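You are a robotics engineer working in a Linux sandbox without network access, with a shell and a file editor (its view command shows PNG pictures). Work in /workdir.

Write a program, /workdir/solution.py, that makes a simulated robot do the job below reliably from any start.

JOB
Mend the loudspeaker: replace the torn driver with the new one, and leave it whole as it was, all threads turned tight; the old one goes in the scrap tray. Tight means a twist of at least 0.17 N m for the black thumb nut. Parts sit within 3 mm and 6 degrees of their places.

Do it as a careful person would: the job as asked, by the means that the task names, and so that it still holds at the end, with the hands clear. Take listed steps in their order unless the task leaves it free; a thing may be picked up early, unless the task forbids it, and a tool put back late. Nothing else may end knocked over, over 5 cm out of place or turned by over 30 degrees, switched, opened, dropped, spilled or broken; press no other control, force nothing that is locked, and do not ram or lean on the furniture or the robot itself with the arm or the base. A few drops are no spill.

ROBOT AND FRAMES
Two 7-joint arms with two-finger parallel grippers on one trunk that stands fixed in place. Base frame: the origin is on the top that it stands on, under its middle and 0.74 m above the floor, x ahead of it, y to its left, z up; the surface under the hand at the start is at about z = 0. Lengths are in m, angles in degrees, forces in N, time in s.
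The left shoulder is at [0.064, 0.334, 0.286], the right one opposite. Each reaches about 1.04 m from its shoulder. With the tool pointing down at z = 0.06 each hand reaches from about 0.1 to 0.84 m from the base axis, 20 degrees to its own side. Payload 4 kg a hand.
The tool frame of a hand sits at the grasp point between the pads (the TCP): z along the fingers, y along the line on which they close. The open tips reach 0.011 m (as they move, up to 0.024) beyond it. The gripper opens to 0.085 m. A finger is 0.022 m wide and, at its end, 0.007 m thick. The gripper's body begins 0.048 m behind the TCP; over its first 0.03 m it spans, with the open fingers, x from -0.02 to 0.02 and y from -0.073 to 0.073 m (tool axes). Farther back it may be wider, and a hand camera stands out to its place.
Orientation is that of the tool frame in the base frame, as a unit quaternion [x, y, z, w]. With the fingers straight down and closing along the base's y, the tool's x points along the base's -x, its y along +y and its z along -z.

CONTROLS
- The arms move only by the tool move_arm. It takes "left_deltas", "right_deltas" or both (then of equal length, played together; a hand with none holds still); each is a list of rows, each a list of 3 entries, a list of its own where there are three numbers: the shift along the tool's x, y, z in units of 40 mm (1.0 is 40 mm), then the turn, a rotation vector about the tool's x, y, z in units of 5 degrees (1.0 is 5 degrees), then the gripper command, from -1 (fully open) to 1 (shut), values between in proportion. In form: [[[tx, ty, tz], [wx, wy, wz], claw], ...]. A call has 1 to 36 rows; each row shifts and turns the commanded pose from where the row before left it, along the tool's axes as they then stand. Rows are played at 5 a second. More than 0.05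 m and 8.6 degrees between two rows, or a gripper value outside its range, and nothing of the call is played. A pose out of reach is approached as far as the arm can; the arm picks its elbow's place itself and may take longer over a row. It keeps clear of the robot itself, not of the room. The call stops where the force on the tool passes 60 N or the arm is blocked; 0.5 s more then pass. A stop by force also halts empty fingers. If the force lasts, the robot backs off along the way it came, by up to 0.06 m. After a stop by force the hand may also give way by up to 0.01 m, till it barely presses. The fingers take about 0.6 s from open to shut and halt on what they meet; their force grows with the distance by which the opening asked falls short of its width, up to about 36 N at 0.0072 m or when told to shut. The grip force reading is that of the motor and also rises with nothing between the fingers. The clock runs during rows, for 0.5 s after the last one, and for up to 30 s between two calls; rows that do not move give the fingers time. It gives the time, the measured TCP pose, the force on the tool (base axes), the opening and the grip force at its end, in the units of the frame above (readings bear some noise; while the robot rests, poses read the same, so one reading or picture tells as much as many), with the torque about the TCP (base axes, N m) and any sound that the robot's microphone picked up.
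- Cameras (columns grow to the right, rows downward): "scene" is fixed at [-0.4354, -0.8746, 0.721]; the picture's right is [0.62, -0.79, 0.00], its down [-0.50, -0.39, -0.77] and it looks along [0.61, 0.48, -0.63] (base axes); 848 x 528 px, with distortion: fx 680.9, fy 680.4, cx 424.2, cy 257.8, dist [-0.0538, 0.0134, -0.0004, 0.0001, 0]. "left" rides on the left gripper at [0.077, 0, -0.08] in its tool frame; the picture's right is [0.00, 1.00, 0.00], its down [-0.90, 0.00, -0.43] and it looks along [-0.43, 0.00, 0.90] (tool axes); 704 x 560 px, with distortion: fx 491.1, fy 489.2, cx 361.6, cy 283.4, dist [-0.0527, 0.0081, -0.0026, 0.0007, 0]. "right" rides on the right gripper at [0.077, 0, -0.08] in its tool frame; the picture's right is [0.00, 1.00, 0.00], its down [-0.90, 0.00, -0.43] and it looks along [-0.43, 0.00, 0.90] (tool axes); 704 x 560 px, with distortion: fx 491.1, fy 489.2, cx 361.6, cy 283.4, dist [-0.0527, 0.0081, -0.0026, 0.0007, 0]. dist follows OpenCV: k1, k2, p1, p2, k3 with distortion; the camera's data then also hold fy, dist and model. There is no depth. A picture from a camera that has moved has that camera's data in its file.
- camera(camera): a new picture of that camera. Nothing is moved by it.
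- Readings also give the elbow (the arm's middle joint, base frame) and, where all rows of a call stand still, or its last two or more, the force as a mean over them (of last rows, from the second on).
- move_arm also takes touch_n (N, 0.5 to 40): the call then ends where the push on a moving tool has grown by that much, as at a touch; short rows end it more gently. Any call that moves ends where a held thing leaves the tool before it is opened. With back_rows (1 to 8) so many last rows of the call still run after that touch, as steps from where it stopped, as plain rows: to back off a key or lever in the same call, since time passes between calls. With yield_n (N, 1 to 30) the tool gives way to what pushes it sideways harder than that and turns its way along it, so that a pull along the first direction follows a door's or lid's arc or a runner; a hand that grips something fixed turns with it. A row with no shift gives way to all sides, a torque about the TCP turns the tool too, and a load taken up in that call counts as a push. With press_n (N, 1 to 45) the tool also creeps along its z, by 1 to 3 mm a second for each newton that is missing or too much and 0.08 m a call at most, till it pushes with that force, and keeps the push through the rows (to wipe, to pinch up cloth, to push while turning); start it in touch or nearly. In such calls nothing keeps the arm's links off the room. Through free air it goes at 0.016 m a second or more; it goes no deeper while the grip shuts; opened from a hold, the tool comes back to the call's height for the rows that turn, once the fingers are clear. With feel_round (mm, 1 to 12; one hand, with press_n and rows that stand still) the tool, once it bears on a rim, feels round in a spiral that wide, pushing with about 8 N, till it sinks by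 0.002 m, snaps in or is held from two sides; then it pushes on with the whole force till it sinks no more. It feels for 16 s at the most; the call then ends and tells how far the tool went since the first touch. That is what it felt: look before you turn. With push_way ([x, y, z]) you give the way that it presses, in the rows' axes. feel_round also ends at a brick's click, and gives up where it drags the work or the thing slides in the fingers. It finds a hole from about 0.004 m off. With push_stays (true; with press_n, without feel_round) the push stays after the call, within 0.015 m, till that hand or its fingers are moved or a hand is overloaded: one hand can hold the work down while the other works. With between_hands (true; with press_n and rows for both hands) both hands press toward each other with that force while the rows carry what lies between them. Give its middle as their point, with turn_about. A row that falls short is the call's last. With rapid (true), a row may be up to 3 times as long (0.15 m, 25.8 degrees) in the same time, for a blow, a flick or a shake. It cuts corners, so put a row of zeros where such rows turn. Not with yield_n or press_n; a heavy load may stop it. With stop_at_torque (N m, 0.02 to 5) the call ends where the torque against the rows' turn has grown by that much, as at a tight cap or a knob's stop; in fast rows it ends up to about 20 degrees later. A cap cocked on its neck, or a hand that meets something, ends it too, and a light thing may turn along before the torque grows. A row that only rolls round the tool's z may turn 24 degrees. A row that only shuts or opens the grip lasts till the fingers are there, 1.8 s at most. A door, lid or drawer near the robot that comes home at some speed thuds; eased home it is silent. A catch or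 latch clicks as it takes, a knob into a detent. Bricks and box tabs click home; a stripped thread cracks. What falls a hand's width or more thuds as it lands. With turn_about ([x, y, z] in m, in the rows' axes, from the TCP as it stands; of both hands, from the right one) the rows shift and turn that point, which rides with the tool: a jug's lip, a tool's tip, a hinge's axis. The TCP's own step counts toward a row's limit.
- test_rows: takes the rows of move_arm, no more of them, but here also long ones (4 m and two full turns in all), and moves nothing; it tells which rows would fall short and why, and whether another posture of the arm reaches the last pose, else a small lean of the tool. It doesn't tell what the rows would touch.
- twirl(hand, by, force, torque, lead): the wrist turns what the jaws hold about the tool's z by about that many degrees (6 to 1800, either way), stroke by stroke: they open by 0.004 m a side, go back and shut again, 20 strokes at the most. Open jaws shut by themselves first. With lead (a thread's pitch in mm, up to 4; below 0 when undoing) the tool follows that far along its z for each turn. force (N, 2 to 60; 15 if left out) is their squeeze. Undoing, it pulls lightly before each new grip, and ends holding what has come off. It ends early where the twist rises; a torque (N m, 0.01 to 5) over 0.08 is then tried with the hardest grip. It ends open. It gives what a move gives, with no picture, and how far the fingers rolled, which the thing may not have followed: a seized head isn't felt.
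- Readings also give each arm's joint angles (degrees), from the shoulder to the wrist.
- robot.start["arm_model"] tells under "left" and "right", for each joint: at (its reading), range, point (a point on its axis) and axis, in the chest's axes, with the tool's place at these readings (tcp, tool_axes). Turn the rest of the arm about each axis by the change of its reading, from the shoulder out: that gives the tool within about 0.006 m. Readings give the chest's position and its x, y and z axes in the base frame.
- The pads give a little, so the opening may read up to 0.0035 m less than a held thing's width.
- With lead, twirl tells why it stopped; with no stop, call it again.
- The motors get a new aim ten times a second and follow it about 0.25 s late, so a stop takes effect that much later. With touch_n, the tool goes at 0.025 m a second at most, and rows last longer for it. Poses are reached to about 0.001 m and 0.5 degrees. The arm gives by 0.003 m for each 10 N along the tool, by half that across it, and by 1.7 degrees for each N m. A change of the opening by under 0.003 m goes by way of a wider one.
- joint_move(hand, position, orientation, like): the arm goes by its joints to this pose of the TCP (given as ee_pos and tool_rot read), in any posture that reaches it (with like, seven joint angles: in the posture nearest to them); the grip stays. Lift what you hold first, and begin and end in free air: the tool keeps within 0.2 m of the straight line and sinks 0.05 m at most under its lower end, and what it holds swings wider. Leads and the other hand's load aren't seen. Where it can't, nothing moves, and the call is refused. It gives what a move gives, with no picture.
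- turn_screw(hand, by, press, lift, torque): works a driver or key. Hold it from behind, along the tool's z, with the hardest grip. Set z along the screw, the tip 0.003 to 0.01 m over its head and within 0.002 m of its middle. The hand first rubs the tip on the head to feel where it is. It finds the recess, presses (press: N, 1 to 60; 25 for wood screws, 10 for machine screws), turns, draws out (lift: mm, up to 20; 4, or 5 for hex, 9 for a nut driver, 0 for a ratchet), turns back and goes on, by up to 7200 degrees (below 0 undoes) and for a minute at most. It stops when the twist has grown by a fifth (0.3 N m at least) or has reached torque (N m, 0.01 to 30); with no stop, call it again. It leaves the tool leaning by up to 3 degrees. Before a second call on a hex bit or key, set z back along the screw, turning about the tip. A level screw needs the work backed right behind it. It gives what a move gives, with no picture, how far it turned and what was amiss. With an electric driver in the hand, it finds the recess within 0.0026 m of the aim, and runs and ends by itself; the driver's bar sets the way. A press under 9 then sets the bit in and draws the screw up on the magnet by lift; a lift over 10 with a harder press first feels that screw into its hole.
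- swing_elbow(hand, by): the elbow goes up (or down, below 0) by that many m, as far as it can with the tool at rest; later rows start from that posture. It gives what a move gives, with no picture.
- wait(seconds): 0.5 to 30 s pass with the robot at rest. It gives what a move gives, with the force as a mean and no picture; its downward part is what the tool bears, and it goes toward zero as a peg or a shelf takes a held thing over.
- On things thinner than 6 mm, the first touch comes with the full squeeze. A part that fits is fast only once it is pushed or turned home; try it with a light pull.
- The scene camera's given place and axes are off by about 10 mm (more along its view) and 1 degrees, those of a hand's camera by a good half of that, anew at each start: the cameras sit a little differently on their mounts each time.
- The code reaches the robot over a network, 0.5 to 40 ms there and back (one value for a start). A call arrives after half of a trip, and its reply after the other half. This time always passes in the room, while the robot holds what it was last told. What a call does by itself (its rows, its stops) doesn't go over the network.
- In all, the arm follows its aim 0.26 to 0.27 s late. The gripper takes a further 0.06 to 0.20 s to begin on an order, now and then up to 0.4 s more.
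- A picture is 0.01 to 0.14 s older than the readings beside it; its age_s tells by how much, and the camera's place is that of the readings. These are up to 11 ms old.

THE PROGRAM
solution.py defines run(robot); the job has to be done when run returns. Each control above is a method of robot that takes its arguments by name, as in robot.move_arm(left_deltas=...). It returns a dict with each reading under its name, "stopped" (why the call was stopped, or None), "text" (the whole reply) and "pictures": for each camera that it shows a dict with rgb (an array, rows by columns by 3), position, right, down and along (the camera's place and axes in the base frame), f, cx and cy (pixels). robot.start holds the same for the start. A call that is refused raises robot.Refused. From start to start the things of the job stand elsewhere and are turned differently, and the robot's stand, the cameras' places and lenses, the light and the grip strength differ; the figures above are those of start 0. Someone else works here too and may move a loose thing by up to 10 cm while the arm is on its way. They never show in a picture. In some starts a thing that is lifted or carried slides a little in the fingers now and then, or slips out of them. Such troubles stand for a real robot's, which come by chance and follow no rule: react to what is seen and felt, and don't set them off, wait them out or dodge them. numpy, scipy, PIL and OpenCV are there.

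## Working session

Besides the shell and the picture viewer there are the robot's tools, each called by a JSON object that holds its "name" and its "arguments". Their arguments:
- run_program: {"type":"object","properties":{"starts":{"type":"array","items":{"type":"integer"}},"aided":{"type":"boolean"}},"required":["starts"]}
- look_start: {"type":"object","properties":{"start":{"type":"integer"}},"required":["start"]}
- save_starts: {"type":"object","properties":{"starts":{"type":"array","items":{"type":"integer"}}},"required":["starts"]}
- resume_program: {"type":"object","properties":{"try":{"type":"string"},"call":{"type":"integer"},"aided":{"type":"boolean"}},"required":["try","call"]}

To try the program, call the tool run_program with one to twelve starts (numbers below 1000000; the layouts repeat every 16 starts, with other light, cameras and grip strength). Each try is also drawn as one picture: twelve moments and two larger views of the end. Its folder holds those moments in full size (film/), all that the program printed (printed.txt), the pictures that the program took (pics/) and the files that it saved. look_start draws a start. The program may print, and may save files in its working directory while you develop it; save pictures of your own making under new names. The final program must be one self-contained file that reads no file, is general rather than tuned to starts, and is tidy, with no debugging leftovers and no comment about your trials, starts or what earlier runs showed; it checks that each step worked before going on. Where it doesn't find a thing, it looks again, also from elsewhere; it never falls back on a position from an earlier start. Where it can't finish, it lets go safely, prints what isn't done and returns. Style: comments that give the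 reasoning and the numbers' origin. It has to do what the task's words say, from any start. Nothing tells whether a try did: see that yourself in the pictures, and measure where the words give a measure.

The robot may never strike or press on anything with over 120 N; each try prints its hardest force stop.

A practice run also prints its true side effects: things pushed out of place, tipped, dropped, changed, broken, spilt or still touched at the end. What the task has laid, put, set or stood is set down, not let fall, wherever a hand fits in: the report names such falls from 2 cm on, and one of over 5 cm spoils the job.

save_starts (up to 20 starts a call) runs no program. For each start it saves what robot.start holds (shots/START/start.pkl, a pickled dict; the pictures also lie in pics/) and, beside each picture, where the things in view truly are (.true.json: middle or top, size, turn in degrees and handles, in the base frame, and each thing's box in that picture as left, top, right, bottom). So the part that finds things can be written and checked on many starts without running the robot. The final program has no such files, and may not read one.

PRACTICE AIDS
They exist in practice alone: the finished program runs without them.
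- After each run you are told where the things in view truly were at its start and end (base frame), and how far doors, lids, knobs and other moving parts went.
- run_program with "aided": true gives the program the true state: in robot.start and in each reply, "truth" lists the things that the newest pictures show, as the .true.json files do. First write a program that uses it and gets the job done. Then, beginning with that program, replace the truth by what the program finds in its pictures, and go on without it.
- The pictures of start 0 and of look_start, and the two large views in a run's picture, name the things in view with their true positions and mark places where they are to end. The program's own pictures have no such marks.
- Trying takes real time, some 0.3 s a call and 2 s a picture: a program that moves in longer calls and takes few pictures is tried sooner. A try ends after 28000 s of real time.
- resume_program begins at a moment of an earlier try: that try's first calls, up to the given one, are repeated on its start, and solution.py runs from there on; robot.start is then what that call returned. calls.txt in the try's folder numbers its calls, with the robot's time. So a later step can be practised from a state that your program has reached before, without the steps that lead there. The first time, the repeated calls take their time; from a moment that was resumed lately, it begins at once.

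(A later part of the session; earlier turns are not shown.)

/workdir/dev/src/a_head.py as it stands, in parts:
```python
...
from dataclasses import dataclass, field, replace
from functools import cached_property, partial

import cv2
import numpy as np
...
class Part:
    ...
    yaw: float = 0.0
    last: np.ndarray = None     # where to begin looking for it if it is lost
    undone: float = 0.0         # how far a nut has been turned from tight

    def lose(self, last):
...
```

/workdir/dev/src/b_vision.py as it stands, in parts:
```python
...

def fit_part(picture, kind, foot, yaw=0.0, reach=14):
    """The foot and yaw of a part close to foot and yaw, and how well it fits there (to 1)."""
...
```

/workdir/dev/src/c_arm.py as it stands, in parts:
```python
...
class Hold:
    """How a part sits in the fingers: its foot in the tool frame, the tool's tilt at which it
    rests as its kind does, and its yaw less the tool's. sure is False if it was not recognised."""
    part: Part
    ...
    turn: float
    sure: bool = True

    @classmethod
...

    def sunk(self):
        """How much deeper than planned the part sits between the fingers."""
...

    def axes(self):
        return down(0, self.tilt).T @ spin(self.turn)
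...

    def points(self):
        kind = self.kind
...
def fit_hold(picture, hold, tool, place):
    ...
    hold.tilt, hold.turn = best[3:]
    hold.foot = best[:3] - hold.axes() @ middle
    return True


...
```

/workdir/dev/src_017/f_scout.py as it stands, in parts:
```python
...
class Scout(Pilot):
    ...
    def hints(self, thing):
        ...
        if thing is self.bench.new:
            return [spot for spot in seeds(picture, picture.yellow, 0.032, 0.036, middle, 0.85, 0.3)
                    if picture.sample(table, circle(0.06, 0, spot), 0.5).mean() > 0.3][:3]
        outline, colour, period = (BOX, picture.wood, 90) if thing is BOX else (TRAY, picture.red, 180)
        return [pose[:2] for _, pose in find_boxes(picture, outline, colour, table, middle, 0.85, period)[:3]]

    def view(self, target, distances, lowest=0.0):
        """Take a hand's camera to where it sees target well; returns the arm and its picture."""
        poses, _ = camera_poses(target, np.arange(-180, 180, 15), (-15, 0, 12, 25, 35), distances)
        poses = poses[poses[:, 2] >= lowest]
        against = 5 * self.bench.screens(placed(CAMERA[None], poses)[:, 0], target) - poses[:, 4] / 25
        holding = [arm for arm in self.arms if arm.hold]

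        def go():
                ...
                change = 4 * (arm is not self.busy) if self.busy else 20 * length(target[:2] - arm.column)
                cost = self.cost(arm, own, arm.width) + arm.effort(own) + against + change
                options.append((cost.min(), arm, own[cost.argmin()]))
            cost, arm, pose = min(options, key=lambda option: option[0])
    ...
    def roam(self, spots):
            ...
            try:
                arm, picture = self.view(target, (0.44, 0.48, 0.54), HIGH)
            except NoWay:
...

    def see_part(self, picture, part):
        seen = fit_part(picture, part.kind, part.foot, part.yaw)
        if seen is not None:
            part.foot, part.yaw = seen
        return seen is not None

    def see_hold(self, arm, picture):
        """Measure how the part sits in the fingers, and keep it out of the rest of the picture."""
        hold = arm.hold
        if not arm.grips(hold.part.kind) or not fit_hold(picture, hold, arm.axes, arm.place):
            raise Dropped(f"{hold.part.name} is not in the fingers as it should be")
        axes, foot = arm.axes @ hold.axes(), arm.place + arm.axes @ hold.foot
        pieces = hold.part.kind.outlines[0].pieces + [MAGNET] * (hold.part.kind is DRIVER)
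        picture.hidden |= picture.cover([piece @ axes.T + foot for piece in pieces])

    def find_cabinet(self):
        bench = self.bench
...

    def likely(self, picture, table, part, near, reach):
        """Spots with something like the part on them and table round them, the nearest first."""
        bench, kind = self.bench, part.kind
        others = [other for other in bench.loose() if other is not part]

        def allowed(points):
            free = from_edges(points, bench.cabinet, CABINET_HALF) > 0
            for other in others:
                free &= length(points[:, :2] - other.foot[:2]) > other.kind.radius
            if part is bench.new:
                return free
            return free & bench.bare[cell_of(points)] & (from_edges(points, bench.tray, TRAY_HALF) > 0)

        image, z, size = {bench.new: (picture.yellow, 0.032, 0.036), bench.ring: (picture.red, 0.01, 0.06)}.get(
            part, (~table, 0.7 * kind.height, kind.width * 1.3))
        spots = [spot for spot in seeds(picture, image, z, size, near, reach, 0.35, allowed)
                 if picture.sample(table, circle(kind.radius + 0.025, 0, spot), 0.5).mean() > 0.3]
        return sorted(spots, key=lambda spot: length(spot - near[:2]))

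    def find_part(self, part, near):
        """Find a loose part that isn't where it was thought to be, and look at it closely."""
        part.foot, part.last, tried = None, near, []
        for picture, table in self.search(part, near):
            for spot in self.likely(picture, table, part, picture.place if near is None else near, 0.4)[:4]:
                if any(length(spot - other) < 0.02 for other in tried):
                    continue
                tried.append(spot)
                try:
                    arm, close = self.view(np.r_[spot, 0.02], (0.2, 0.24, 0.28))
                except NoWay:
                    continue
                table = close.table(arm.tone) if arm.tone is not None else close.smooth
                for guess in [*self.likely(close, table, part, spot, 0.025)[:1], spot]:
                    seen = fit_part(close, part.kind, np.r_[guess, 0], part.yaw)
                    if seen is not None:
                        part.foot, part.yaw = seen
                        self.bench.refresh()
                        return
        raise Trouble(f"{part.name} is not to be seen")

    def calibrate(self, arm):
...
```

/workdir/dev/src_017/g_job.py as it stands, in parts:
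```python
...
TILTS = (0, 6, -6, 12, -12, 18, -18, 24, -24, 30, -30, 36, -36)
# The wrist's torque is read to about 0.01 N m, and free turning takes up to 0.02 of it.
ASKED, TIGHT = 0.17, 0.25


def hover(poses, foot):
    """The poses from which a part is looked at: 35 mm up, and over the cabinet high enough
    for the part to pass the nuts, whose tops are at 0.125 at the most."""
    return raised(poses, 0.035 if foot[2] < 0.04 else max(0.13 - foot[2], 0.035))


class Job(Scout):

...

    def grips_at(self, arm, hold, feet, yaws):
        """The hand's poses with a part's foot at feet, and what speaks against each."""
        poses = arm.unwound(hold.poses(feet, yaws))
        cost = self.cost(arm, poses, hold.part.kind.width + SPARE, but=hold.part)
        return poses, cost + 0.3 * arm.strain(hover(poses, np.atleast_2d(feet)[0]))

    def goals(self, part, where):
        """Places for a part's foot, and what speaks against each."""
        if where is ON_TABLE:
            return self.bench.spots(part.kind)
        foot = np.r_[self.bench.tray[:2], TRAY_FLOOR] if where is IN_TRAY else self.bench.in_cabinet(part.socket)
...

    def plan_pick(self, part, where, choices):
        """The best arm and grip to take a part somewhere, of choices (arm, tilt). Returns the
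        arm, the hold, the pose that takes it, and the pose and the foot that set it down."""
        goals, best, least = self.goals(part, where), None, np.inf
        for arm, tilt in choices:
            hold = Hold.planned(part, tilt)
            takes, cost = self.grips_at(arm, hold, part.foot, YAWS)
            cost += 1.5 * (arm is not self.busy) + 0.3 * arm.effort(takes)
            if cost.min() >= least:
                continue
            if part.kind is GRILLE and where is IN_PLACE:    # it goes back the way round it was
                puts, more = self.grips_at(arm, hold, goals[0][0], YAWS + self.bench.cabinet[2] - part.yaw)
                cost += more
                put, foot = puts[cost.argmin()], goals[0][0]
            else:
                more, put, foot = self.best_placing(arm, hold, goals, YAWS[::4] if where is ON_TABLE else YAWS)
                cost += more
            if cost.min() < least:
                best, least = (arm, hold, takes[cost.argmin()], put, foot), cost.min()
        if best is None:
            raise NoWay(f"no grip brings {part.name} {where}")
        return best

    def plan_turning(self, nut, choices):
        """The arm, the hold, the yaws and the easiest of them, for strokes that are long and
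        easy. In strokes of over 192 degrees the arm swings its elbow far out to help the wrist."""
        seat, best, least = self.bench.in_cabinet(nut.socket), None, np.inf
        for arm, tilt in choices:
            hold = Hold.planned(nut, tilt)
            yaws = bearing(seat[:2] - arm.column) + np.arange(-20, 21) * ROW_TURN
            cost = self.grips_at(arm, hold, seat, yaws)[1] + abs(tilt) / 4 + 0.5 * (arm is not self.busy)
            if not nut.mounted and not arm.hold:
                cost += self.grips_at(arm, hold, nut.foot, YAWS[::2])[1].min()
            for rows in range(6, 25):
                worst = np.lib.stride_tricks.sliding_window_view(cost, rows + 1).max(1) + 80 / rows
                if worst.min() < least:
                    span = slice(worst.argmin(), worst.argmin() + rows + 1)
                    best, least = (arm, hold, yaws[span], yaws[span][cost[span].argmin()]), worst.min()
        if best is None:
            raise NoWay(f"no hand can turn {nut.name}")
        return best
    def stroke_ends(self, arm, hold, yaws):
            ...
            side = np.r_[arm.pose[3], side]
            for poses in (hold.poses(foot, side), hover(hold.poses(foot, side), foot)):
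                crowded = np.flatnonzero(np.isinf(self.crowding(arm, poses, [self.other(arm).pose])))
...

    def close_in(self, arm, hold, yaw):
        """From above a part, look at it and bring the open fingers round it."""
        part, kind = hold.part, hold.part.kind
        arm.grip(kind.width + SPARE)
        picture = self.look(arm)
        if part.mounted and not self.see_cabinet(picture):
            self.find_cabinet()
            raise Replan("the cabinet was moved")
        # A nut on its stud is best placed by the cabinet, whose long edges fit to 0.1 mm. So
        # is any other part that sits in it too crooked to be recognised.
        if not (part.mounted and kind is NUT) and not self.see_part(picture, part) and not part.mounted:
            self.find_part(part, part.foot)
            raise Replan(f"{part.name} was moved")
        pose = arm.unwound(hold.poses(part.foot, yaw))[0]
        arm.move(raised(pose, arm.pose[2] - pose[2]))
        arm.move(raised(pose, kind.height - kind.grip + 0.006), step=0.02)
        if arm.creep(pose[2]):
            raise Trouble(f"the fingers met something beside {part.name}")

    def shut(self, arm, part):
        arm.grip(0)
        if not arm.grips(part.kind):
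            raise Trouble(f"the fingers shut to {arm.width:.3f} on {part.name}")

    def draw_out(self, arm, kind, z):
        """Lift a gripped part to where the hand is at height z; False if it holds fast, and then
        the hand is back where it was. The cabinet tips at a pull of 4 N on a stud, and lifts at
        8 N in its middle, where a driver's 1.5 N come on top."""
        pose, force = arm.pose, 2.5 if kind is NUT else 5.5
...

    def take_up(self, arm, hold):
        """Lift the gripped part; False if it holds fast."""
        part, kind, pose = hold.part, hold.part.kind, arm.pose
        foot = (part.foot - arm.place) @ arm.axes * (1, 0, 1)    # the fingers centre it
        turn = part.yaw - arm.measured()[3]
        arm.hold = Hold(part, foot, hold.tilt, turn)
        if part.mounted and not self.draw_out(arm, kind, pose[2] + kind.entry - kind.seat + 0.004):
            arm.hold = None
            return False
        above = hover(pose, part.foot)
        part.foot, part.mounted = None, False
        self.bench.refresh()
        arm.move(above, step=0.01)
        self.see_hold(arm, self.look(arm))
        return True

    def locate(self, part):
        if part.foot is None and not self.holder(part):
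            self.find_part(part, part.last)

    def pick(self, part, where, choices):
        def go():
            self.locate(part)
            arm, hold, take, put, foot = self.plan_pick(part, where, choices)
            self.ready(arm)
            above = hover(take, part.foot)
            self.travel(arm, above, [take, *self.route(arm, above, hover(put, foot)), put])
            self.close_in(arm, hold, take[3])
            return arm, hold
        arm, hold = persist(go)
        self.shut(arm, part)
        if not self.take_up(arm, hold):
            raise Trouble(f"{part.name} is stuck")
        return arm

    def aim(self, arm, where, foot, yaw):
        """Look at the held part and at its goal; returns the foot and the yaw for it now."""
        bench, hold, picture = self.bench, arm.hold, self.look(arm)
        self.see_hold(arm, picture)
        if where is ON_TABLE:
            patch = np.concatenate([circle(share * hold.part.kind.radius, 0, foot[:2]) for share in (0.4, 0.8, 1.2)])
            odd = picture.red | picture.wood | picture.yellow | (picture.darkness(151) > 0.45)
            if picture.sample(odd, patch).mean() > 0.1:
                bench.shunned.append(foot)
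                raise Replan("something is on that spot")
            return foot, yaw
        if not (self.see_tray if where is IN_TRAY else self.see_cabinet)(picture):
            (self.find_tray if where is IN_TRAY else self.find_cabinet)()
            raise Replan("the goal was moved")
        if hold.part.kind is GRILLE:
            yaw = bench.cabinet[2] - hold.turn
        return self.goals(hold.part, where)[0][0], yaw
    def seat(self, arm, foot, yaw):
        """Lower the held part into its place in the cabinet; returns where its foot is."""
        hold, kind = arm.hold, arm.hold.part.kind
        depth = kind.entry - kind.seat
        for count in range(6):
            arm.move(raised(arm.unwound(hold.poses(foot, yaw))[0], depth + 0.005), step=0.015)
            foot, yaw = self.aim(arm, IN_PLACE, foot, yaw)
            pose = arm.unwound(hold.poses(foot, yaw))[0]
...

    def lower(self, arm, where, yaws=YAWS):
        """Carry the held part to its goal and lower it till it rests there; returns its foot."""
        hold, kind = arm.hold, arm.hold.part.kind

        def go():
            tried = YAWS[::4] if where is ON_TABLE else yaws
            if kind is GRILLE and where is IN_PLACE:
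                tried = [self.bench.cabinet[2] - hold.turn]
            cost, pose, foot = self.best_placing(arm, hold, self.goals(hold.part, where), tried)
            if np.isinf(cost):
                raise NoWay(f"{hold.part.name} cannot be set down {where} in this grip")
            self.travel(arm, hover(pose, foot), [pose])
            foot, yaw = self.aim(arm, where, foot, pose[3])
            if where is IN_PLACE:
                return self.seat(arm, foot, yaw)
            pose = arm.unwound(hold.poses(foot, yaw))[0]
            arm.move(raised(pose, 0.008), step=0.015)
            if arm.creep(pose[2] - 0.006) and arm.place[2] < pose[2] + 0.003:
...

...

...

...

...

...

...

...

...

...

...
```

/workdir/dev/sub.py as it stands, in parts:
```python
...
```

```bash
cd /workdir; cat > /tmp/e.py <<'E'
exec(open('/workdir/dev/sub.py').read())
def between(a,b,new):
    f=[f for f in sorted(glob.glob('/workdir/dev/src/[a-y]*.py')) if a in open(f).read()]; assert len(f)==1,(a,f)
    s=open(f[0]).read(); i=s.index(a); j=s.index(b,i); open(f[0],'w').write(s[:i]+new+s[j:])
sub('''    last: np.ndarray = None     # where to begin looking for it if it is lost
''','''    last: np.ndarray = None     # where to begin looking for it if it is lost
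    handled: bool = False       # only then may it have fallen
''')
sub('''            return [spot for spot in seeds(picture, picture.yellow, 0.032, 0.036, middle, 0.85, 0.3)
                    if picture.sample(table, circle(0.06, 0, spot), 0.5).mean() > 0.3][:3]
''','''            return yellow_cones(picture, table, middle, 0.85)[:3]
''')
sub('''def fit_part(picture, kind, foot''','''def yellow_cones(picture, table, near, reach):
    """Feet of what may be the new driver; unlike those in the leaflet it has table round it."""
    return [np.r_[spot, 0] for spot in seeds(picture, picture.yellow, 0.032, 0.036, near, reach, 0.3)
            if picture.sample(table, circle(0.055, 0, spot), 0.5).mean() > 0.3]


def fit_part(picture, kind, foot''')
between('''        poses, _ = camera_poses(target, np.arange(-180, 180, 15), (-15''','''        holding = [arm''','''        poses, sights = camera_poses(target, np.arange(-180, 180, 15), (-15, 0, 12, 25, 35), distances)
        against = (5 * self.bench.screens(placed(CAMERA[None], poses)[:, 0], target)
                   - poses[:, 4] / 25 + 15 * sights[:, 0])
        # No look is worth going where the hand might touch something.
        clear = self.bench.suspicion(placed(np.concatenate(hand_pieces(FULL_OPENING)), poses)) == 0
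        against[(poses[:, 2] < HIGH) & ~(clear & low)] = np.inf
''')
sub('def view(self, target, distances, lowest=0.0):','def view(self, target, distances, low=False):')
sub('self.view(target, (0.44, 0.48, 0.54), HIGH)','self.view(target, (0.44, 0.48, 0.54))')
sub('''                cost = self.cost(arm, own, arm.width) + arm.effort(own) + against + change
''','''                rolled = ((own[:, 3] - arm.outward(own)) / 150) ** 2    # which makes the elbow drift
                cost = self.cost(arm, own, arm.width) + arm.effort(own) + against + change + rolled
''')
between('''    def see_part(self''','''    def find_cabinet''','''    def see_part(self, picture, part):
        foot, yaw, share = fit_part(picture, part.kind, part.foot, part.yaw)
        if share > FITS:
            part.foot, part.yaw = foot, yaw
        return share > FITS

    def see_hold(self, arm, picture):
        """Measure how the part sits in the fingers, and keep it out of the rest of the picture."""
        hold = arm.hold
        if not arm.grips(hold.kind):
            raise Dropped(f"{hold.part.name} is not in the fingers")
        hold.sure = fit_hold(picture, hold, arm.axes, arm.place)
        axes, foot = arm.axes @ hold.axes(), arm.place + arm.axes @ hold.foot
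        picture.hidden |= picture.cover([piece @ axes.T + foot for piece in hold.kind.body])

''')
between('''    def likely(self''','''    def calibrate(''','''    def likely(self, picture, table, part, near, reach):
        """Spots where something of the part's size stands out from the ground, nearest first."""
        bench, kind = self.bench, part.kind.rests[0]
        if not part.handled:
            return sorted(yellow_cones(picture, table, near, reach), key=lambda spot: length(spot[:2] - near[:2]))

        def allowed(z, points):
            free = (bench.ground(points) == z) & (from_stands(points) > 0.005)
            for other in bench.parts:
                if other.foot is not None and (not other.mounted or other.kind is NUT):
                    free &= length(points[:, :2] - other.foot[:2]) > 0.8 * other.kind.radius
            return free

        spots = []
        for z, ground in ((0, table), (CABINET_TOP, picture.wood), (TRAY_FLOOR, picture.red)):
            spots += [np.r_[spot, z] for spot in seeds(
                picture, picture.red if kind is RING else ~ground, z + 0.6 * kind.height, 1.3 * kind.width,
                near, reach, 0.25, partial(allowed, z), alone=z != CABINET_TOP)]
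        return sorted(spots, key=lambda spot: length(spot[:2] - near[:2]) + spot[2])

    def examine(self, part, spot):
        """Look closely at a spot; True if the part is there."""
        arm, picture = self.view(spot + UP * 0.02, (0.2, 0.24, 0.28, 0.36, 0.44, 0.5), low=True)
        kind, socket = part.kind.rests[0], self.bench.in_cabinet(part.socket)
        if part.handled and length(spot[:2] - socket[:2]) < 0.03:
            foot, yaw, share = fit_part(picture, kind, socket, self.bench.cabinet[2])
            if share > 0.8 and length(foot - socket) < 0.002:
                part.foot, part.yaw, part.kind, part.mounted = foot, yaw, kind, True
                return True
        table = picture.smooth if arm.tone is None else picture.table(arm.tone)
        for guess in [*self.likely(picture, table, part, spot, 0.025)[:1], spot]:
            foot, yaw, share, rest = (fit_fallen(picture, kind, guess) if part.handled
                                      else (*fit_part(picture, kind, guess), kind))
            if share > 0.75:    # more than FITS, as it is the best of many
                part.foot, part.yaw, part.kind = foot, yaw, rest
                return True
        return False

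    def find_part(self, part, near):
        """Find a part that isn't where it was thought to be."""
        part.lose(near)
        tried = []
        for picture, table in self.search(part, near):
            self.bench.refresh()
            for spot in self.likely(picture, table, part, picture.place if near is None else near, 0.35)[:4]:
                if all(length(spot - other) > 0.02 for other in tried):
                    tried.append(spot)
                    with suppress(NoWay):
                        if self.examine(part, spot):
                            return self.bench.refresh()
        raise Trouble(f"{part.name} is not to be seen")

''')
# ---- job
sub('''# The wrist's torque is read to about 0.01 N m, and free turning takes up to 0.02 of it.
ASKED, TIGHT = 0.17, 0.25
''','''STEEP = (42, -42, 48, -48, 54, 60, 66)    # for fallen parts; tilted back more, the camera would touch
# The wrist's torque is read to about 0.01 N m, and free turning takes up to 0.02 of it.
ASKED, TIGHT = 0.17, 0.22
''')
sub('''    """The poses from which a part is looked at: 35 mm up, and over the cabinet high enough
    for the part to pass the nuts, whose tops are at 0.125 at the most."""
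    return raised(poses, 0.035 if foot[2] < 0.04 else max(0.13 - foot[2], 0.035))
''','''    """The poses from which a part is looked at: 35 mm up, and over the cabinet high enough
    for the part to pass the nuts, whose tops are at 0.125 at the most."""
    return raised(poses, max(0.13 - foot[2], 0.035) if foot[2] > 0.04 else 0.035)
''')
between('''    def grips_at(self''','''    def goals(''','''    def grips_at(self, arm, hold, feet, yaws):
        """The hand's poses with a part's foot at feet, and what speaks against each."""
        poses = arm.unwound(hold.poses(feet, yaws))
        cost = self.cost(arm, raised(poses, hold.sunk), hold.kind.width + SPARE, but=hold.part)
        return poses, cost + 0.3 * arm.strain(hover(poses, np.atleast_2d(feet)[0]))

''')
between('''    def sunk(self):''','''    def axes(self)''','''    def lowest(self):
        """The height of the fingers' lowest corner above the part's foot."""
        return ((hand_pieces(self.kind.width)[0] - self.foot) @ self.axes())[:, 2].min()

''')
sub('''    rests as its kind does, and its yaw less the tool's. sure is False if it was not recognised."""''','''    rests as its kind does, and its yaw less the tool's."""''')
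sub('''    sure: bool = True
''','''    sunk: float = 0.0    # how much deeper than planned it sits
    sure: bool = True    # False if it was not recognised in the last picture
''')
sub('''    hold.foot = best[:3] - hold.axes() @ middle
''','''    hold.foot = best[:3] - hold.axes() @ middle
    hold.sunk = max(Hold.planned(hold.part, hold.tilt).lowest() - hold.lowest(), 0)
''')
sub('''            return self.bench.spots(part.kind)''','''            return self.bench.spots(part.kind.rests[0])''')
between('''    def plan_pick(self''','''    def plan_turning(''','''    def plan_pick(self, part, where, choices):
        """The best arm and grip to take a part somewhere, of choices (arm, tilt). Returns the
        arm, the hold, the pose that takes it, and the pose and the foot that set it down."""
        if part.kind.lean:
            return self.plan_righting(part, where)
        goals, best, least = self.goals(part, where), None, np.inf
        for arm, tilt in choices:
            hold = Hold.planned(part, tilt)
            takes, cost = self.grips_at(arm, hold, part.foot, YAWS)
            cost += 1.5 * (arm is not self.busy) + 0.3 * arm.effort(takes)
            if cost.min() >= least:
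                continue
            if part.kind is GRILLE and where is IN_PLACE:    # it goes back the way round it was
                puts, more = self.grips_at(arm, hold, goals[0][0], YAWS + self.bench.cabinet[2] - part.yaw)
                cost += more
                put, foot = puts[cost.argmin()], goals[0][0]
            else:
                more, put, foot = self.best_placing(arm, hold, goals, YAWS[::4] if where is ON_TABLE else YAWS)
                cost += more
            if cost.min() < least:
                best, least = (arm, hold, takes[cost.argmin()], put, foot), cost.min()
        if best is None:
            raise NoWay(f"no grip brings {part.name} {where}")
        return best

    def plan_righting(self, part, where):
        """The same for a fallen part, which is gripped across its axis and swung upright. If
        there is no room for the tilt that this takes, it is first moved as it lies."""
        kind, goals, options = part.kind, self.goals(part, ON_TABLE), []
        for arm, tilt, turn in product(self.arms, TILTS + STEEP, (0, 180)):
            hold = Hold.planned(part, tilt, turn)
            takes, cost = self.grips_at(arm, hold, part.foot, [part.yaw - turn] if kind.lean % 180 else YAWS)
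            # The finger ends must get down to the waist, and the camera must see the part.
            if np.isfinite(cost.min()) and kind.floor + FINGER_HALF * abs(heading(tilt)[1]) < kind.waist:
                for after, price in ((hold.righted(), 0), (hold, 25)):
                    if min(STEEP) <= after.tilt <= max(STEEP) and (after is not hold or abs(tilt) < 20):
                        more, put, foot = self.best_placing(arm, after, [goal[:12] for goal in goals], YAWS[::4])
                        options.append((cost.min() + more + price + 1.5 * (arm is not self.busy),
                                        arm, hold, takes[cost.argmin()], put, foot))
        cost, *best = min(options, key=lambda option: option[0], default=[np.inf])
        if np.isinf(cost) or where is not ON_TABLE:
            raise NoWay(f"{part.name} has fallen over")
        return best

''')
sub('from functools import cached_property, partial\n','from functools import cached_property, partial\nfrom itertools import product\n')
between('''    def close_in(self''','''    def draw_out(''','''    def close_in(self, arm, hold, yaw):
        """From above a part, look at it and bring the open fingers round it."""
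        part, kind = hold.part, hold.kind
        arm.grip(kind.width + SPARE)
        picture = self.look(arm)
        if part.mounted and not self.see_cabinet(picture):
            self.find_cabinet()
            raise Replan("the cabinet was moved")
        # A nut on its stud is best placed by the cabinet, whose long edges fit to 0.1 mm. So
        # is any other part that sits in it too crooked to be recognised.
        if not (part.mounted and kind is NUT) and not self.see_part(picture, part) and not part.mounted:
            self.find_part(part, part.foot)
            raise Replan(f"{part.name} was moved")
        pose = arm.unwound(hold.poses(part.foot, part.yaw - hold.turn if kind.lean % 180 else yaw))[0]
        arm.move(raised(pose, arm.pose[2] - pose[2]))
        arm.move(raised(pose, kind.height - hold.lowest() + 0.005), step=0.02)
        part.handled = True
        if arm.creep(pose[2]):
            arm.blocked.append(pose)
            raise Trouble(f"the fingers met something beside {part.name}")

    def shut(self, arm, part):
        arm.grip(0)
        if not arm.grips(part.kind):
            part.lose(part.foot)
            raise Trouble(f"the fingers shut to {arm.width:.3f} on {part.name}")

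''')
between('''    def take_up(self''','''    def aim(''','''    def take_up(self, arm, hold):
        """Lift the gripped part; False if it holds fast."""
        part, kind, pose = hold.part, hold.kind, arm.pose
        foot = (part.foot - arm.place) @ arm.axes * (1, 0, 1)    # the fingers centre it
        arm.hold = Hold(part, kind, foot, hold.tilt, part.yaw - arm.measured()[3] if kind is GRILLE else hold.turn)
        if part.mounted and not self.draw_out(arm, kind, pose[2] + kind.entry - kind.seat + 0.004):
            arm.hold = None
            return False
        above = hold.hover(pose, part.foot)
        part.lose(part.foot)
        self.bench.refresh()
        arm.move(above, step=0.01)
        self.see_hold(arm, self.look(arm))
        return True

    def locate(self, part):
        """Find a part if it was lost, and stand it up if it has fallen over."""
        for _ in range(6):
            if part.foot is None and not self.holder(part):
                self.find_part(part, part.last)
            if not part.kind.lean:
                return
            self.put(self.holder(part) or self.pick(part, ON_TABLE, []), ON_TABLE)
        raise Trouble(f"{part.name} does not stand up")

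    def pick(self, part, where, choices):
        def go():
            arm, hold, take, put, foot = self.plan_pick(part, where, choices)
            self.ready(arm)
            above = hold.hover(take, part.foot)
            self.travel(arm, above, [take, *self.route(arm, above, hold.hover(put, foot)), put])
            self.close_in(arm, hold, take[3])
            return arm, hold, put[4] != take[4]
        arm, hold, swung = persist(go)
        self.shut(arm, part)
        if not self.take_up(arm, hold):
            raise Trouble(f"{part.name} is stuck")
        if swung:
            arm.hold = arm.hold.righted()
            part.kind = arm.hold.kind
        return arm

''')
between('''def hover(poses''','''class Job''','')
sub('''    def points(self):''','''    def hover(self, poses, foot):
        """The poses from which a part is looked at: with the fingers well above it, and over the
        cabinet high enough for it to pass the nuts, whose tops are at 0.125 at the most."""
        return raised(poses, max(0.035, self.kind.height - self.lowest() + 0.012, (0.13 - foot[2]) * (foot[2] > 0.04)))

    def points(self):''')
sub('arm.strain(hover(poses, np.atleast_2d','arm.strain(hold.hover(poses, np.atleast_2d')
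sub('hover(hold.poses(foot, side), foot)','hold.hover(hold.poses(foot, side), foot)')
between('''    def aim(self''','''        if not (self.see_tray if''','''    def aim(self, arm, where, foot, yaw):
        """Look at the held part and at its goal; returns the foot and the yaw for it now."""
        bench, hold, picture = self.bench, arm.hold, self.look(arm)
        self.see_hold(arm, picture)
        if where is ON_TABLE:
            patch = np.concatenate([circle(share * hold.kind.radius, 0, foot[:2]) for share in (0.4, 0.8, 1.2)])
            odd = picture.red | picture.wood | picture.yellow | (picture.darkness(151) > 0.45)
            if hold.sure and picture.sample(odd, patch).mean() > 0.1:
                bench.shunned.append(foot)
                raise Replan("something is on that spot")
            return foot, yaw
        # Sunk by 2 mm, a ring could not reach its seat for the fingers, nor a nut be turned.
        if not hold.sure or (where is IN_PLACE and hold.sunk > 0.0015):
            raise NoWay(f"{hold.part.name} has slid in the fingers")
''')
sub('''        if hold.part.kind is GRILLE:
            yaw = bench''','''        if hold.kind is GRILLE:
            yaw = bench''')
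sub('''        hold, kind = arm.hold, arm.hold.part.kind
        depth =''','''        hold, kind = arm.hold, arm.hold.kind
        depth =''')
between('''    def lower(self''','''    # ---- the nuts''','''    def lower(self, arm, where, yaws=YAWS):
        """Carry the held part to its goal and lower it till it rests there; returns its foot."""
        hold = arm.hold

        def go():
            tried = YAWS[::4] if where is ON_TABLE else yaws
            if hold.kind is GRILLE and where is IN_PLACE:
                tried = [self.bench.cabinet[2] - hold.turn]
            cost, pose, foot = self.best_placing(arm, hold, self.goals(hold.part, where), tried)
            if np.isinf(cost):
                raise NoWay(f"{hold.part.name} cannot be set down {where} in this grip")
            self.travel(arm, hold.hover(pose, foot), [pose])
            foot, yaw = self.aim(arm, where, foot, pose[3])
            if where is IN_PLACE:
                return self.seat(arm, foot, yaw)
            pose = arm.unwound(hold.poses(foot, yaw))[0]
            doubt = 0.003 + hold.sunk if hold.sure else 0.015
            arm.move(raised(pose, doubt + 0.005), step=0.015)
            if arm.creep(pose[2] - doubt - 0.003) and arm.place[2] < pose[2] + doubt:
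                return foot
            self.bench.shunned.append(foot)
            arm.move(hold.hover(pose, foot), step=0.01)
            raise Replan("the part does not rest where it should")
        return persist(go)

    def let_go(self, arm, foot, mounted):
        part, turn = arm.hold.part, arm.hold.turn
        part.foot, part.yaw, part.mounted = foot, arm.measured()[3] + turn, mounted
        arm.hold = None
        self.bench.refresh()

    def put(self, arm, where):
        """Set the held part down, let go, and see that it is there."""
        hold, part = arm.hold, arm.hold.part
        foot = self.lower(arm, where)
        self.let_go(arm, foot, where is IN_PLACE)
        arm.grip(part.kind.width + SPARE)
        arm.move(hold.hover(arm.pose, foot), step=0.01)
        picture = self.look(arm)
        if part.mounted and self.see_cabinet(picture):
            foot = part.foot
        seen = part.kind in part.kind.rests and self.see_part(picture, part)
        if not seen and not part.mounted:
            self.find_part(part, foot)
        if where is not ON_TABLE and not (seen and length(part.foot - foot) < (0.002 if part.mounted else 0.01)):
            raise Trouble(f"{part.name} is not seen {where}")

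    def holder(self, part):
        return next((arm for arm in self.arms if arm.hold and arm.hold.part is part), None)

    def bring(self, part, where):
        """Take a part somewhere, by way of the table if no one grip will do for both ends."""
        choices = [(arm, tilt) for tilt in TILTS for arm in self.arms]
        for _ in range(4):
            self.locate(part)
            if where is ON_TABLE and part.foot is not None and part.foot[2] == 0:
                return
            try:
                self.put(self.holder(part) or self.pick(part, where, choices), where)
                if where is not ON_TABLE:
                    return
            except NoWay:
                if part.foot is not None:
                    self.bench.shunned.append(part.foot)
                self.put(self.holder(part) or self.pick(part, ON_TABLE, choices), ON_TABLE)
        raise NoWay(f"no grip brings {part.name} {where}")

''')
sub('''        nut.foot[:2] += 0.3 * (arm.place - arm.pose[:3])[:2]    # the cabinet creeps a little
''','''        if abs(arm.torque) < 0.06:    # the cabinet creeps a little; follow it, but never drag it
            nut.foot[:2] += 0.3 * (arm.place - arm.pose[:3])[:2]
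''')
sub('''            self.travel(arm, hover(pose, nut.foot), [pose])
            low, high = self.stroke_ends(arm, hold, yaws)
            if high - low < 40:''','''            self.travel(arm, hold.hover(pose, nut.foot), [pose])
            low, high = self.stroke_ends(arm, hold, yaws)
            if high - low < SHORTEST:''')
sub('''        if high - low < 40:
            raise Trouble''','''        if high - low < SHORTEST:
            raise Trouble''')
sub('''ASKED, TIGHT = 0.17, 0.22
''','''ASKED, TIGHT = 0.17, 0.22
SHORTEST = 30    # stroke that is worth making
''')
between('''    def unscrew(self''','''    def set_on(''','''    def unscrew(self, nut):
        self.locate(nut)
        if nut.mounted:
            self.spin_off(*self.grip_nut(nut))
        self.bring(nut, ON_TABLE)

    def spin_on(self, arm, hold, low, high):
        """Turn a gripped nut till it is tight; False if it never gets so, or does far too soon.

        Long strokes take it to 60 degrees before its seat. There its torque grows by 0.006 N m
        a degree, so from then on the steps are as short as the torque that is missing asks.
        Weak fingers slip over the knurl before TIGHT. The readings then fall between the
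        torque's peaks, so the longer that goes on, the less they need to be over ASKED."""
        nut, twist, most, past = hold.part, 0.0, 0.0, 0.0
        while most < np.interp(past, (40, 60, 200), (TIGHT, ASKED + 0.025, ASKED + 0.01)):
            if nut.undone < -2 * 360:
                return False
            if arm.pose[3] - low < 4:
                self.regrip(arm, hold, high)
            by, before = np.clip((TIGHT + 0.03 - twist) / 0.01, 4, 24), nut.undone
            if nut.undone - 60 > by and twist < 0.1:
                stopped = self.stroke(arm, hold, max(arm.pose[3] - nut.undone + 60, low), stop_at_torque=0.25)
            else:
                stopped = self.stroke(arm, hold, max(arm.pose[3] - by, low))
            past += (before - nut.undone) * (most > 0.12)
            twist = 0.1 if stopped else arm.twist()
            most = max(most, twist)
        return nut.undone + past < 360

''')
between('''        self.locate(nut)
        arm = self.holder(nut)''','''        try:
            _, hold, yaws''','''        arm = self.holder(nut)
        if not arm:
            if nut.foot[2] > 0:
                self.bring(nut, ON_TABLE)
            arm, hold, *_ = self.plan_turning(nut, self.turning_choices())
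            self.pick(nut, IN_PLACE, [(arm, hold.tilt)])
''')
sub('self.stroke(arm, held, low, stop_at_torque=TIGHT)','self.stroke(arm, held, low, stop_at_torque=0.25)')
sub('''    def screw_on(self, nut):
''','''    def screw_on(self, nut):
        self.locate(nut)
''')
sub('''            if arm.hold and (arm.hold.part.mounted or not arm.grips(arm.hold.part.kind)):
                arm.hold.part.last, arm.hold = arm.place, None
''','''            if arm.hold and (arm.hold.part.mounted or not arm.grips(arm.hold.kind)):
                arm.hold.part.last, arm.hold = arm.place, None
''')
sub('for count in range(4):\n            for arm in self.arms:\n                arm.refused','for count in range(6):\n            for arm in self.arms:\n                arm.refused')
E
python3 /tmp/e.py; grep -n "hover(" dev/src/[a-y]*.py | grep -v "hold.hover" ; grep -n "MAGNET\|NUT_HOME\|part\.kind" dev/src/[a-y]*.py | cut -c1-170; cat dev/stub.py | head -80
```

```text
dev/src/c_arm.py:91:    def hover(self, poses, foot):
dev/src/c_arm.py:70:        kind = part.kind
dev/src/d_bench.py:88:            near |= from_post(CELLS, part.foot, part.kind.radius, 1) < margin
dev/src/d_bench.py:129:            if part is not but and part.foot is not None and (not part.mounted or part.kind in (NUT, GRILLE)):
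dev/src/d_bench.py:130:                radius = GRILLE.width / 2 if part.kind is GRILLE and part.mounted else part.kind.radius
dev/src/d_bench.py:131:                yield from_post(points, part.foot, radius, part.foot[2] + part.kind.height)
dev/src/f_scout.py:113:        foot, yaw, share = fit_part(picture, part.kind, part.foot, part.yaw)
dev/src/f_scout.py:158:        bench, kind = self.bench, part.kind.rests[0]
dev/src/f_scout.py:179:        kind, socket = part.kind.rests[0], self.bench.in_cabinet(part.socket)
dev/src/f_scout.py:183:                part.foot, part.yaw, part.kind, part.mounted = foot, yaw, kind, True
dev/src/f_scout.py:190:                part.foot, part.yaw, part.kind = foot, yaw, rest
dev/src/g_job.py:25:            return self.bench.spots(part.kind.rests[0])
dev/src/g_job.py:41:        if part.kind.lean:
dev/src/g_job.py:50:            if part.kind is GRILLE and where is IN_PLACE:    # it goes back the way round it was
dev/src/g_job.py:66:        kind, goals, options = part.kind, self.goals(part, ON_TABLE), []
dev/src/g_job.py:149:        if not arm.grips(part.kind):
dev/src/g_job.py:183:            if not part.kind.lean:
dev/src/g_job.py:202:            part.kind = arm.hold.kind
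dev/src/g_job.py:282:        arm.grip(part.kind.width + SPARE)
dev/src/g_job.py:287:        seen = part.kind in part.kind.rests and self.see_part(picture, part)
# planner test with a perfect stub robot, things from the truth
exec(open('/workdir/dev/lib.py').read())
import sys
class Stub:
    class Refused(Exception): pass
    def __init__(s,i):
        s.start=load(f'/workdir/shots/{i}/start.pkl'); s.st=dict(s.start); s.t=0; s.job=None
    def test_rows(s,**k): 
        assert len(list(k.values())[0])<=36
        return {'text':'every row is in reach'}
    def wait(s,seconds): return s.st
    def swing_elbow(s,hand,by): s.st[hand+'_joint angles'][2]=0; return s.st
    def move_arm(s,touch_n=None,stop_at_torque=None,**k):
        (key,rows),=k.items(); side=key[:-7]; p=np.array(s.st[side+'_ee_pos']); R=Rotation.from_quat(s.st[side+'_tool_rot']); s.st['stopped']=None
        arm=[a for a in s.job.arms if a.side==side][0]; assert 1<=len(rows)<=36; s.t+=0.5+0.2*len(rows)
        for sh,tu,c in rows:
            assert length(np.array(sh))*0.04<=0.05 and length(np.array(tu))*5<=8.6,(sh,tu)
            p=p+R.apply(np.array(sh)*0.04); R=R*Rotation.from_rotvec(np.array(tu)*5,degrees=True)
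        if touch_n and arm.hold and rows[-1][0][2]>0: p[2]+=0.006; s.st['stopped']='asked line'
        s.st[side+'_wrist_torque']=[0,0,max(0,(25-s.part.undone)*0.006) if hasattr(s,'part') else 0]
        y=bearing(R.as_matrix()[:,1])+90
        s.st[side+"_ee_pos"]=p; s.st[side+"_elbow"]=arm.links(np.r_[p,y,0][None])[0,1]; s.st[side+'_tool_rot']=R.as_quat(); s.st[side+'_gripper_width']=(1-c)/2*0.085 if c<1 else s.part.kind.width
        q=list(s.st[side+'_joint angles']); q[6]=arm.hand*wrap(y-bearing(p[:2]-arm.column)); s.st[side+'_joint angles']=q
        return s.st
def f(p): return '(%.3f %.3f %.3f y%.0f t%.0f)'%tuple(p)
class J(Job):
    def look(s,arm): return None
    def see_cabinet(s,p): return True
    def see_tray(s,p): return True
    def see_part(s,p,q): return True
    def see_hold(s,a,p): pass
    def calibrate(s,arm): arm.mount+=1e-6
    def aim(s,arm,where,foot,yaw): return foot,yaw
    def shut(s,arm,part): s.robot.part=part; super().shut(arm,part)
    def plan_pick(s,part,where,ch):
        t=time.time(); r=super().plan_pick(part,where,ch); arm,h,take,put,foot=r
        if arm.mount.any(): print('   pick',part.name,where,arm.side,f(take),f(put),'%.1f %.1f'%(s.grips_at(arm,h,part.foot,take[3])[1][0],s.grips_at(arm,h,foot,put[3])[1][0]),'%.1fs'%(time.time()-t))
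        return r
    def plan_turning(s,nut,ch):
        arm,h,y,_=r=super().plan_turning(nut,ch)
        if arm.mount.any() and nut.mounted: print('   turn',nut.name,arm.side,'tilt',h.tilt,'%.0f..%.0f'%(y[0],y[-1]),'%.1f'%s.grips_at(arm,h,nut.foot,y)[1].max())
        return r
    def let_go(s,arm,foot,m):
        if not m and arm.hold.part.kind is NUT: print('        parked',foot[:2])
        super().let_go(arm,foot,m)
    def drive(s,arm,way,onward=()):
        if V>1 or (V and sys._getframe(1).f_code.co_name=='step_aside'): print('        ',sys._getframe(1).f_code.co_name,arm.side,f(way[-1]),'top %.2f'%max(w[2] for w in way))
        super().drive(arm,way,onward)
    def route(s,arm,a,b,o=()):
        try: return super().route(arm,a,b,o)
        except Replan: raise
    def survey(s):
        b=s.bench; T=s.T; c=T['loudspeaker cabinet']
        b.set_cabinet(np.r_[np.array(c['centre'][:2])+spin(c['yaw'])[:2,:2]@[0,0.0067],c['yaw']])
        t=T.get('scrap tray',dict(centre=[0.13,0.17],yaw=40)); b.tray=np.r_[t['centre'][:2],t['yaw']]; b.new.foot=np.r_[T['new driver']['centre'][:2],0]
        l=T.get('loudspeaker leaflet',dict(centre=[-0.2,-0.15],yaw=90)); lp=np.r_[l['centre'][:2],l['yaw']]
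        n=heading(s.normal); d=CELLS[...,:2]@n; back=lp[:2]@n+0.12
        ok=(d<back)&(d>back-0.6)&(length(CELLS[...,:2]-b.cabinet[:2])<0.45)&(from_edges(CELLS,lp,np.array([0.21,0.1]))>0)&~b.footprints(0.01)
        b.empty[:]=ok
        fs=[f for f in sorted(glob.glob('/workdir/runs/*/state_01.pkl')) if int(f.split('_start')[1].split('/')[0])%16==s.layout%16]
        if fs:
            d=pickle.load(open(fs[-1],'rb')); b.empty=np.unpackbits(d['empty'])[:b.empty.size].reshape(b.empty.shape)>0; b.tray=d['bench']['tray']
        b.refresh()
        s.busy=min(s.arms,key=lambda a:length(a.column-b.cabinet[:2])); s.busy.mount+=1e-6
V=int(sys.argv[1])
_r=Arm.refuse
def refuse(s,p,why):
    print("      refuse",s.side,why,f(p[0])); _r(s,p,why)
Arm.refuse=refuse
for i in map(int,sys.argv[2:]):
    r=Stub(i); j=J(r); r.job=j; j.T=truths(i); j.layout=i; j.normal={0:0,5:180,11:180}.get(i,45); print('layout',i); t=time.time(); j.mend(); print('  sim %.0f cpu %.0f'%(r.t,time.time()-t))
```

```bash
cd /workdir && ls dev dev/src && wc -l dev/src/*.py && cat dev/build.sh && cat dev/src/[a-y]_*.py > /tmp/all.py && python3 -m py_compile /tmp/all.py && python3 -m pyflakes /tmp/all.py 2>&1 | head
```

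```text
dev:
base.py
build.sh
c1.py
e1.py
e2.py
e3.py
e4.py
e5.py
e6.py
e7.py
e8.py
fix14L.npy
holdfit.py
holds.py
kin0.py
lg.sh
lib.py
mont.py
p1.py
p2.py
p3.py
pk.py
src
src_017
stub.py
sub.py
v0.py
v1.py

dev/src:
a_head.py
b_vision.py
c_arm.py
d_bench.py
e_pilot.py
f_scout.py
g_job.py
z_dev.py
   193 dev/src/a_head.py
   352 dev/src/b_vision.py
   361 dev/src/c_arm.py
   183 dev/src/d_bench.py
   153 dev/src/e_pilot.py
   266 dev/src/f_scout.py
   481 dev/src/g_job.py
   114 dev/src/z_dev.py
  2103 total
#!/bin/sh
# build.sh 'DEV=dict(...)' [extra file]
cd /workdir; cat dev/src/[a-z]_*.py $2 > solution.py; echo "$1" >> solution.py; python3 -m py_compile solution.py
python3.13: No module named pyflakes
```

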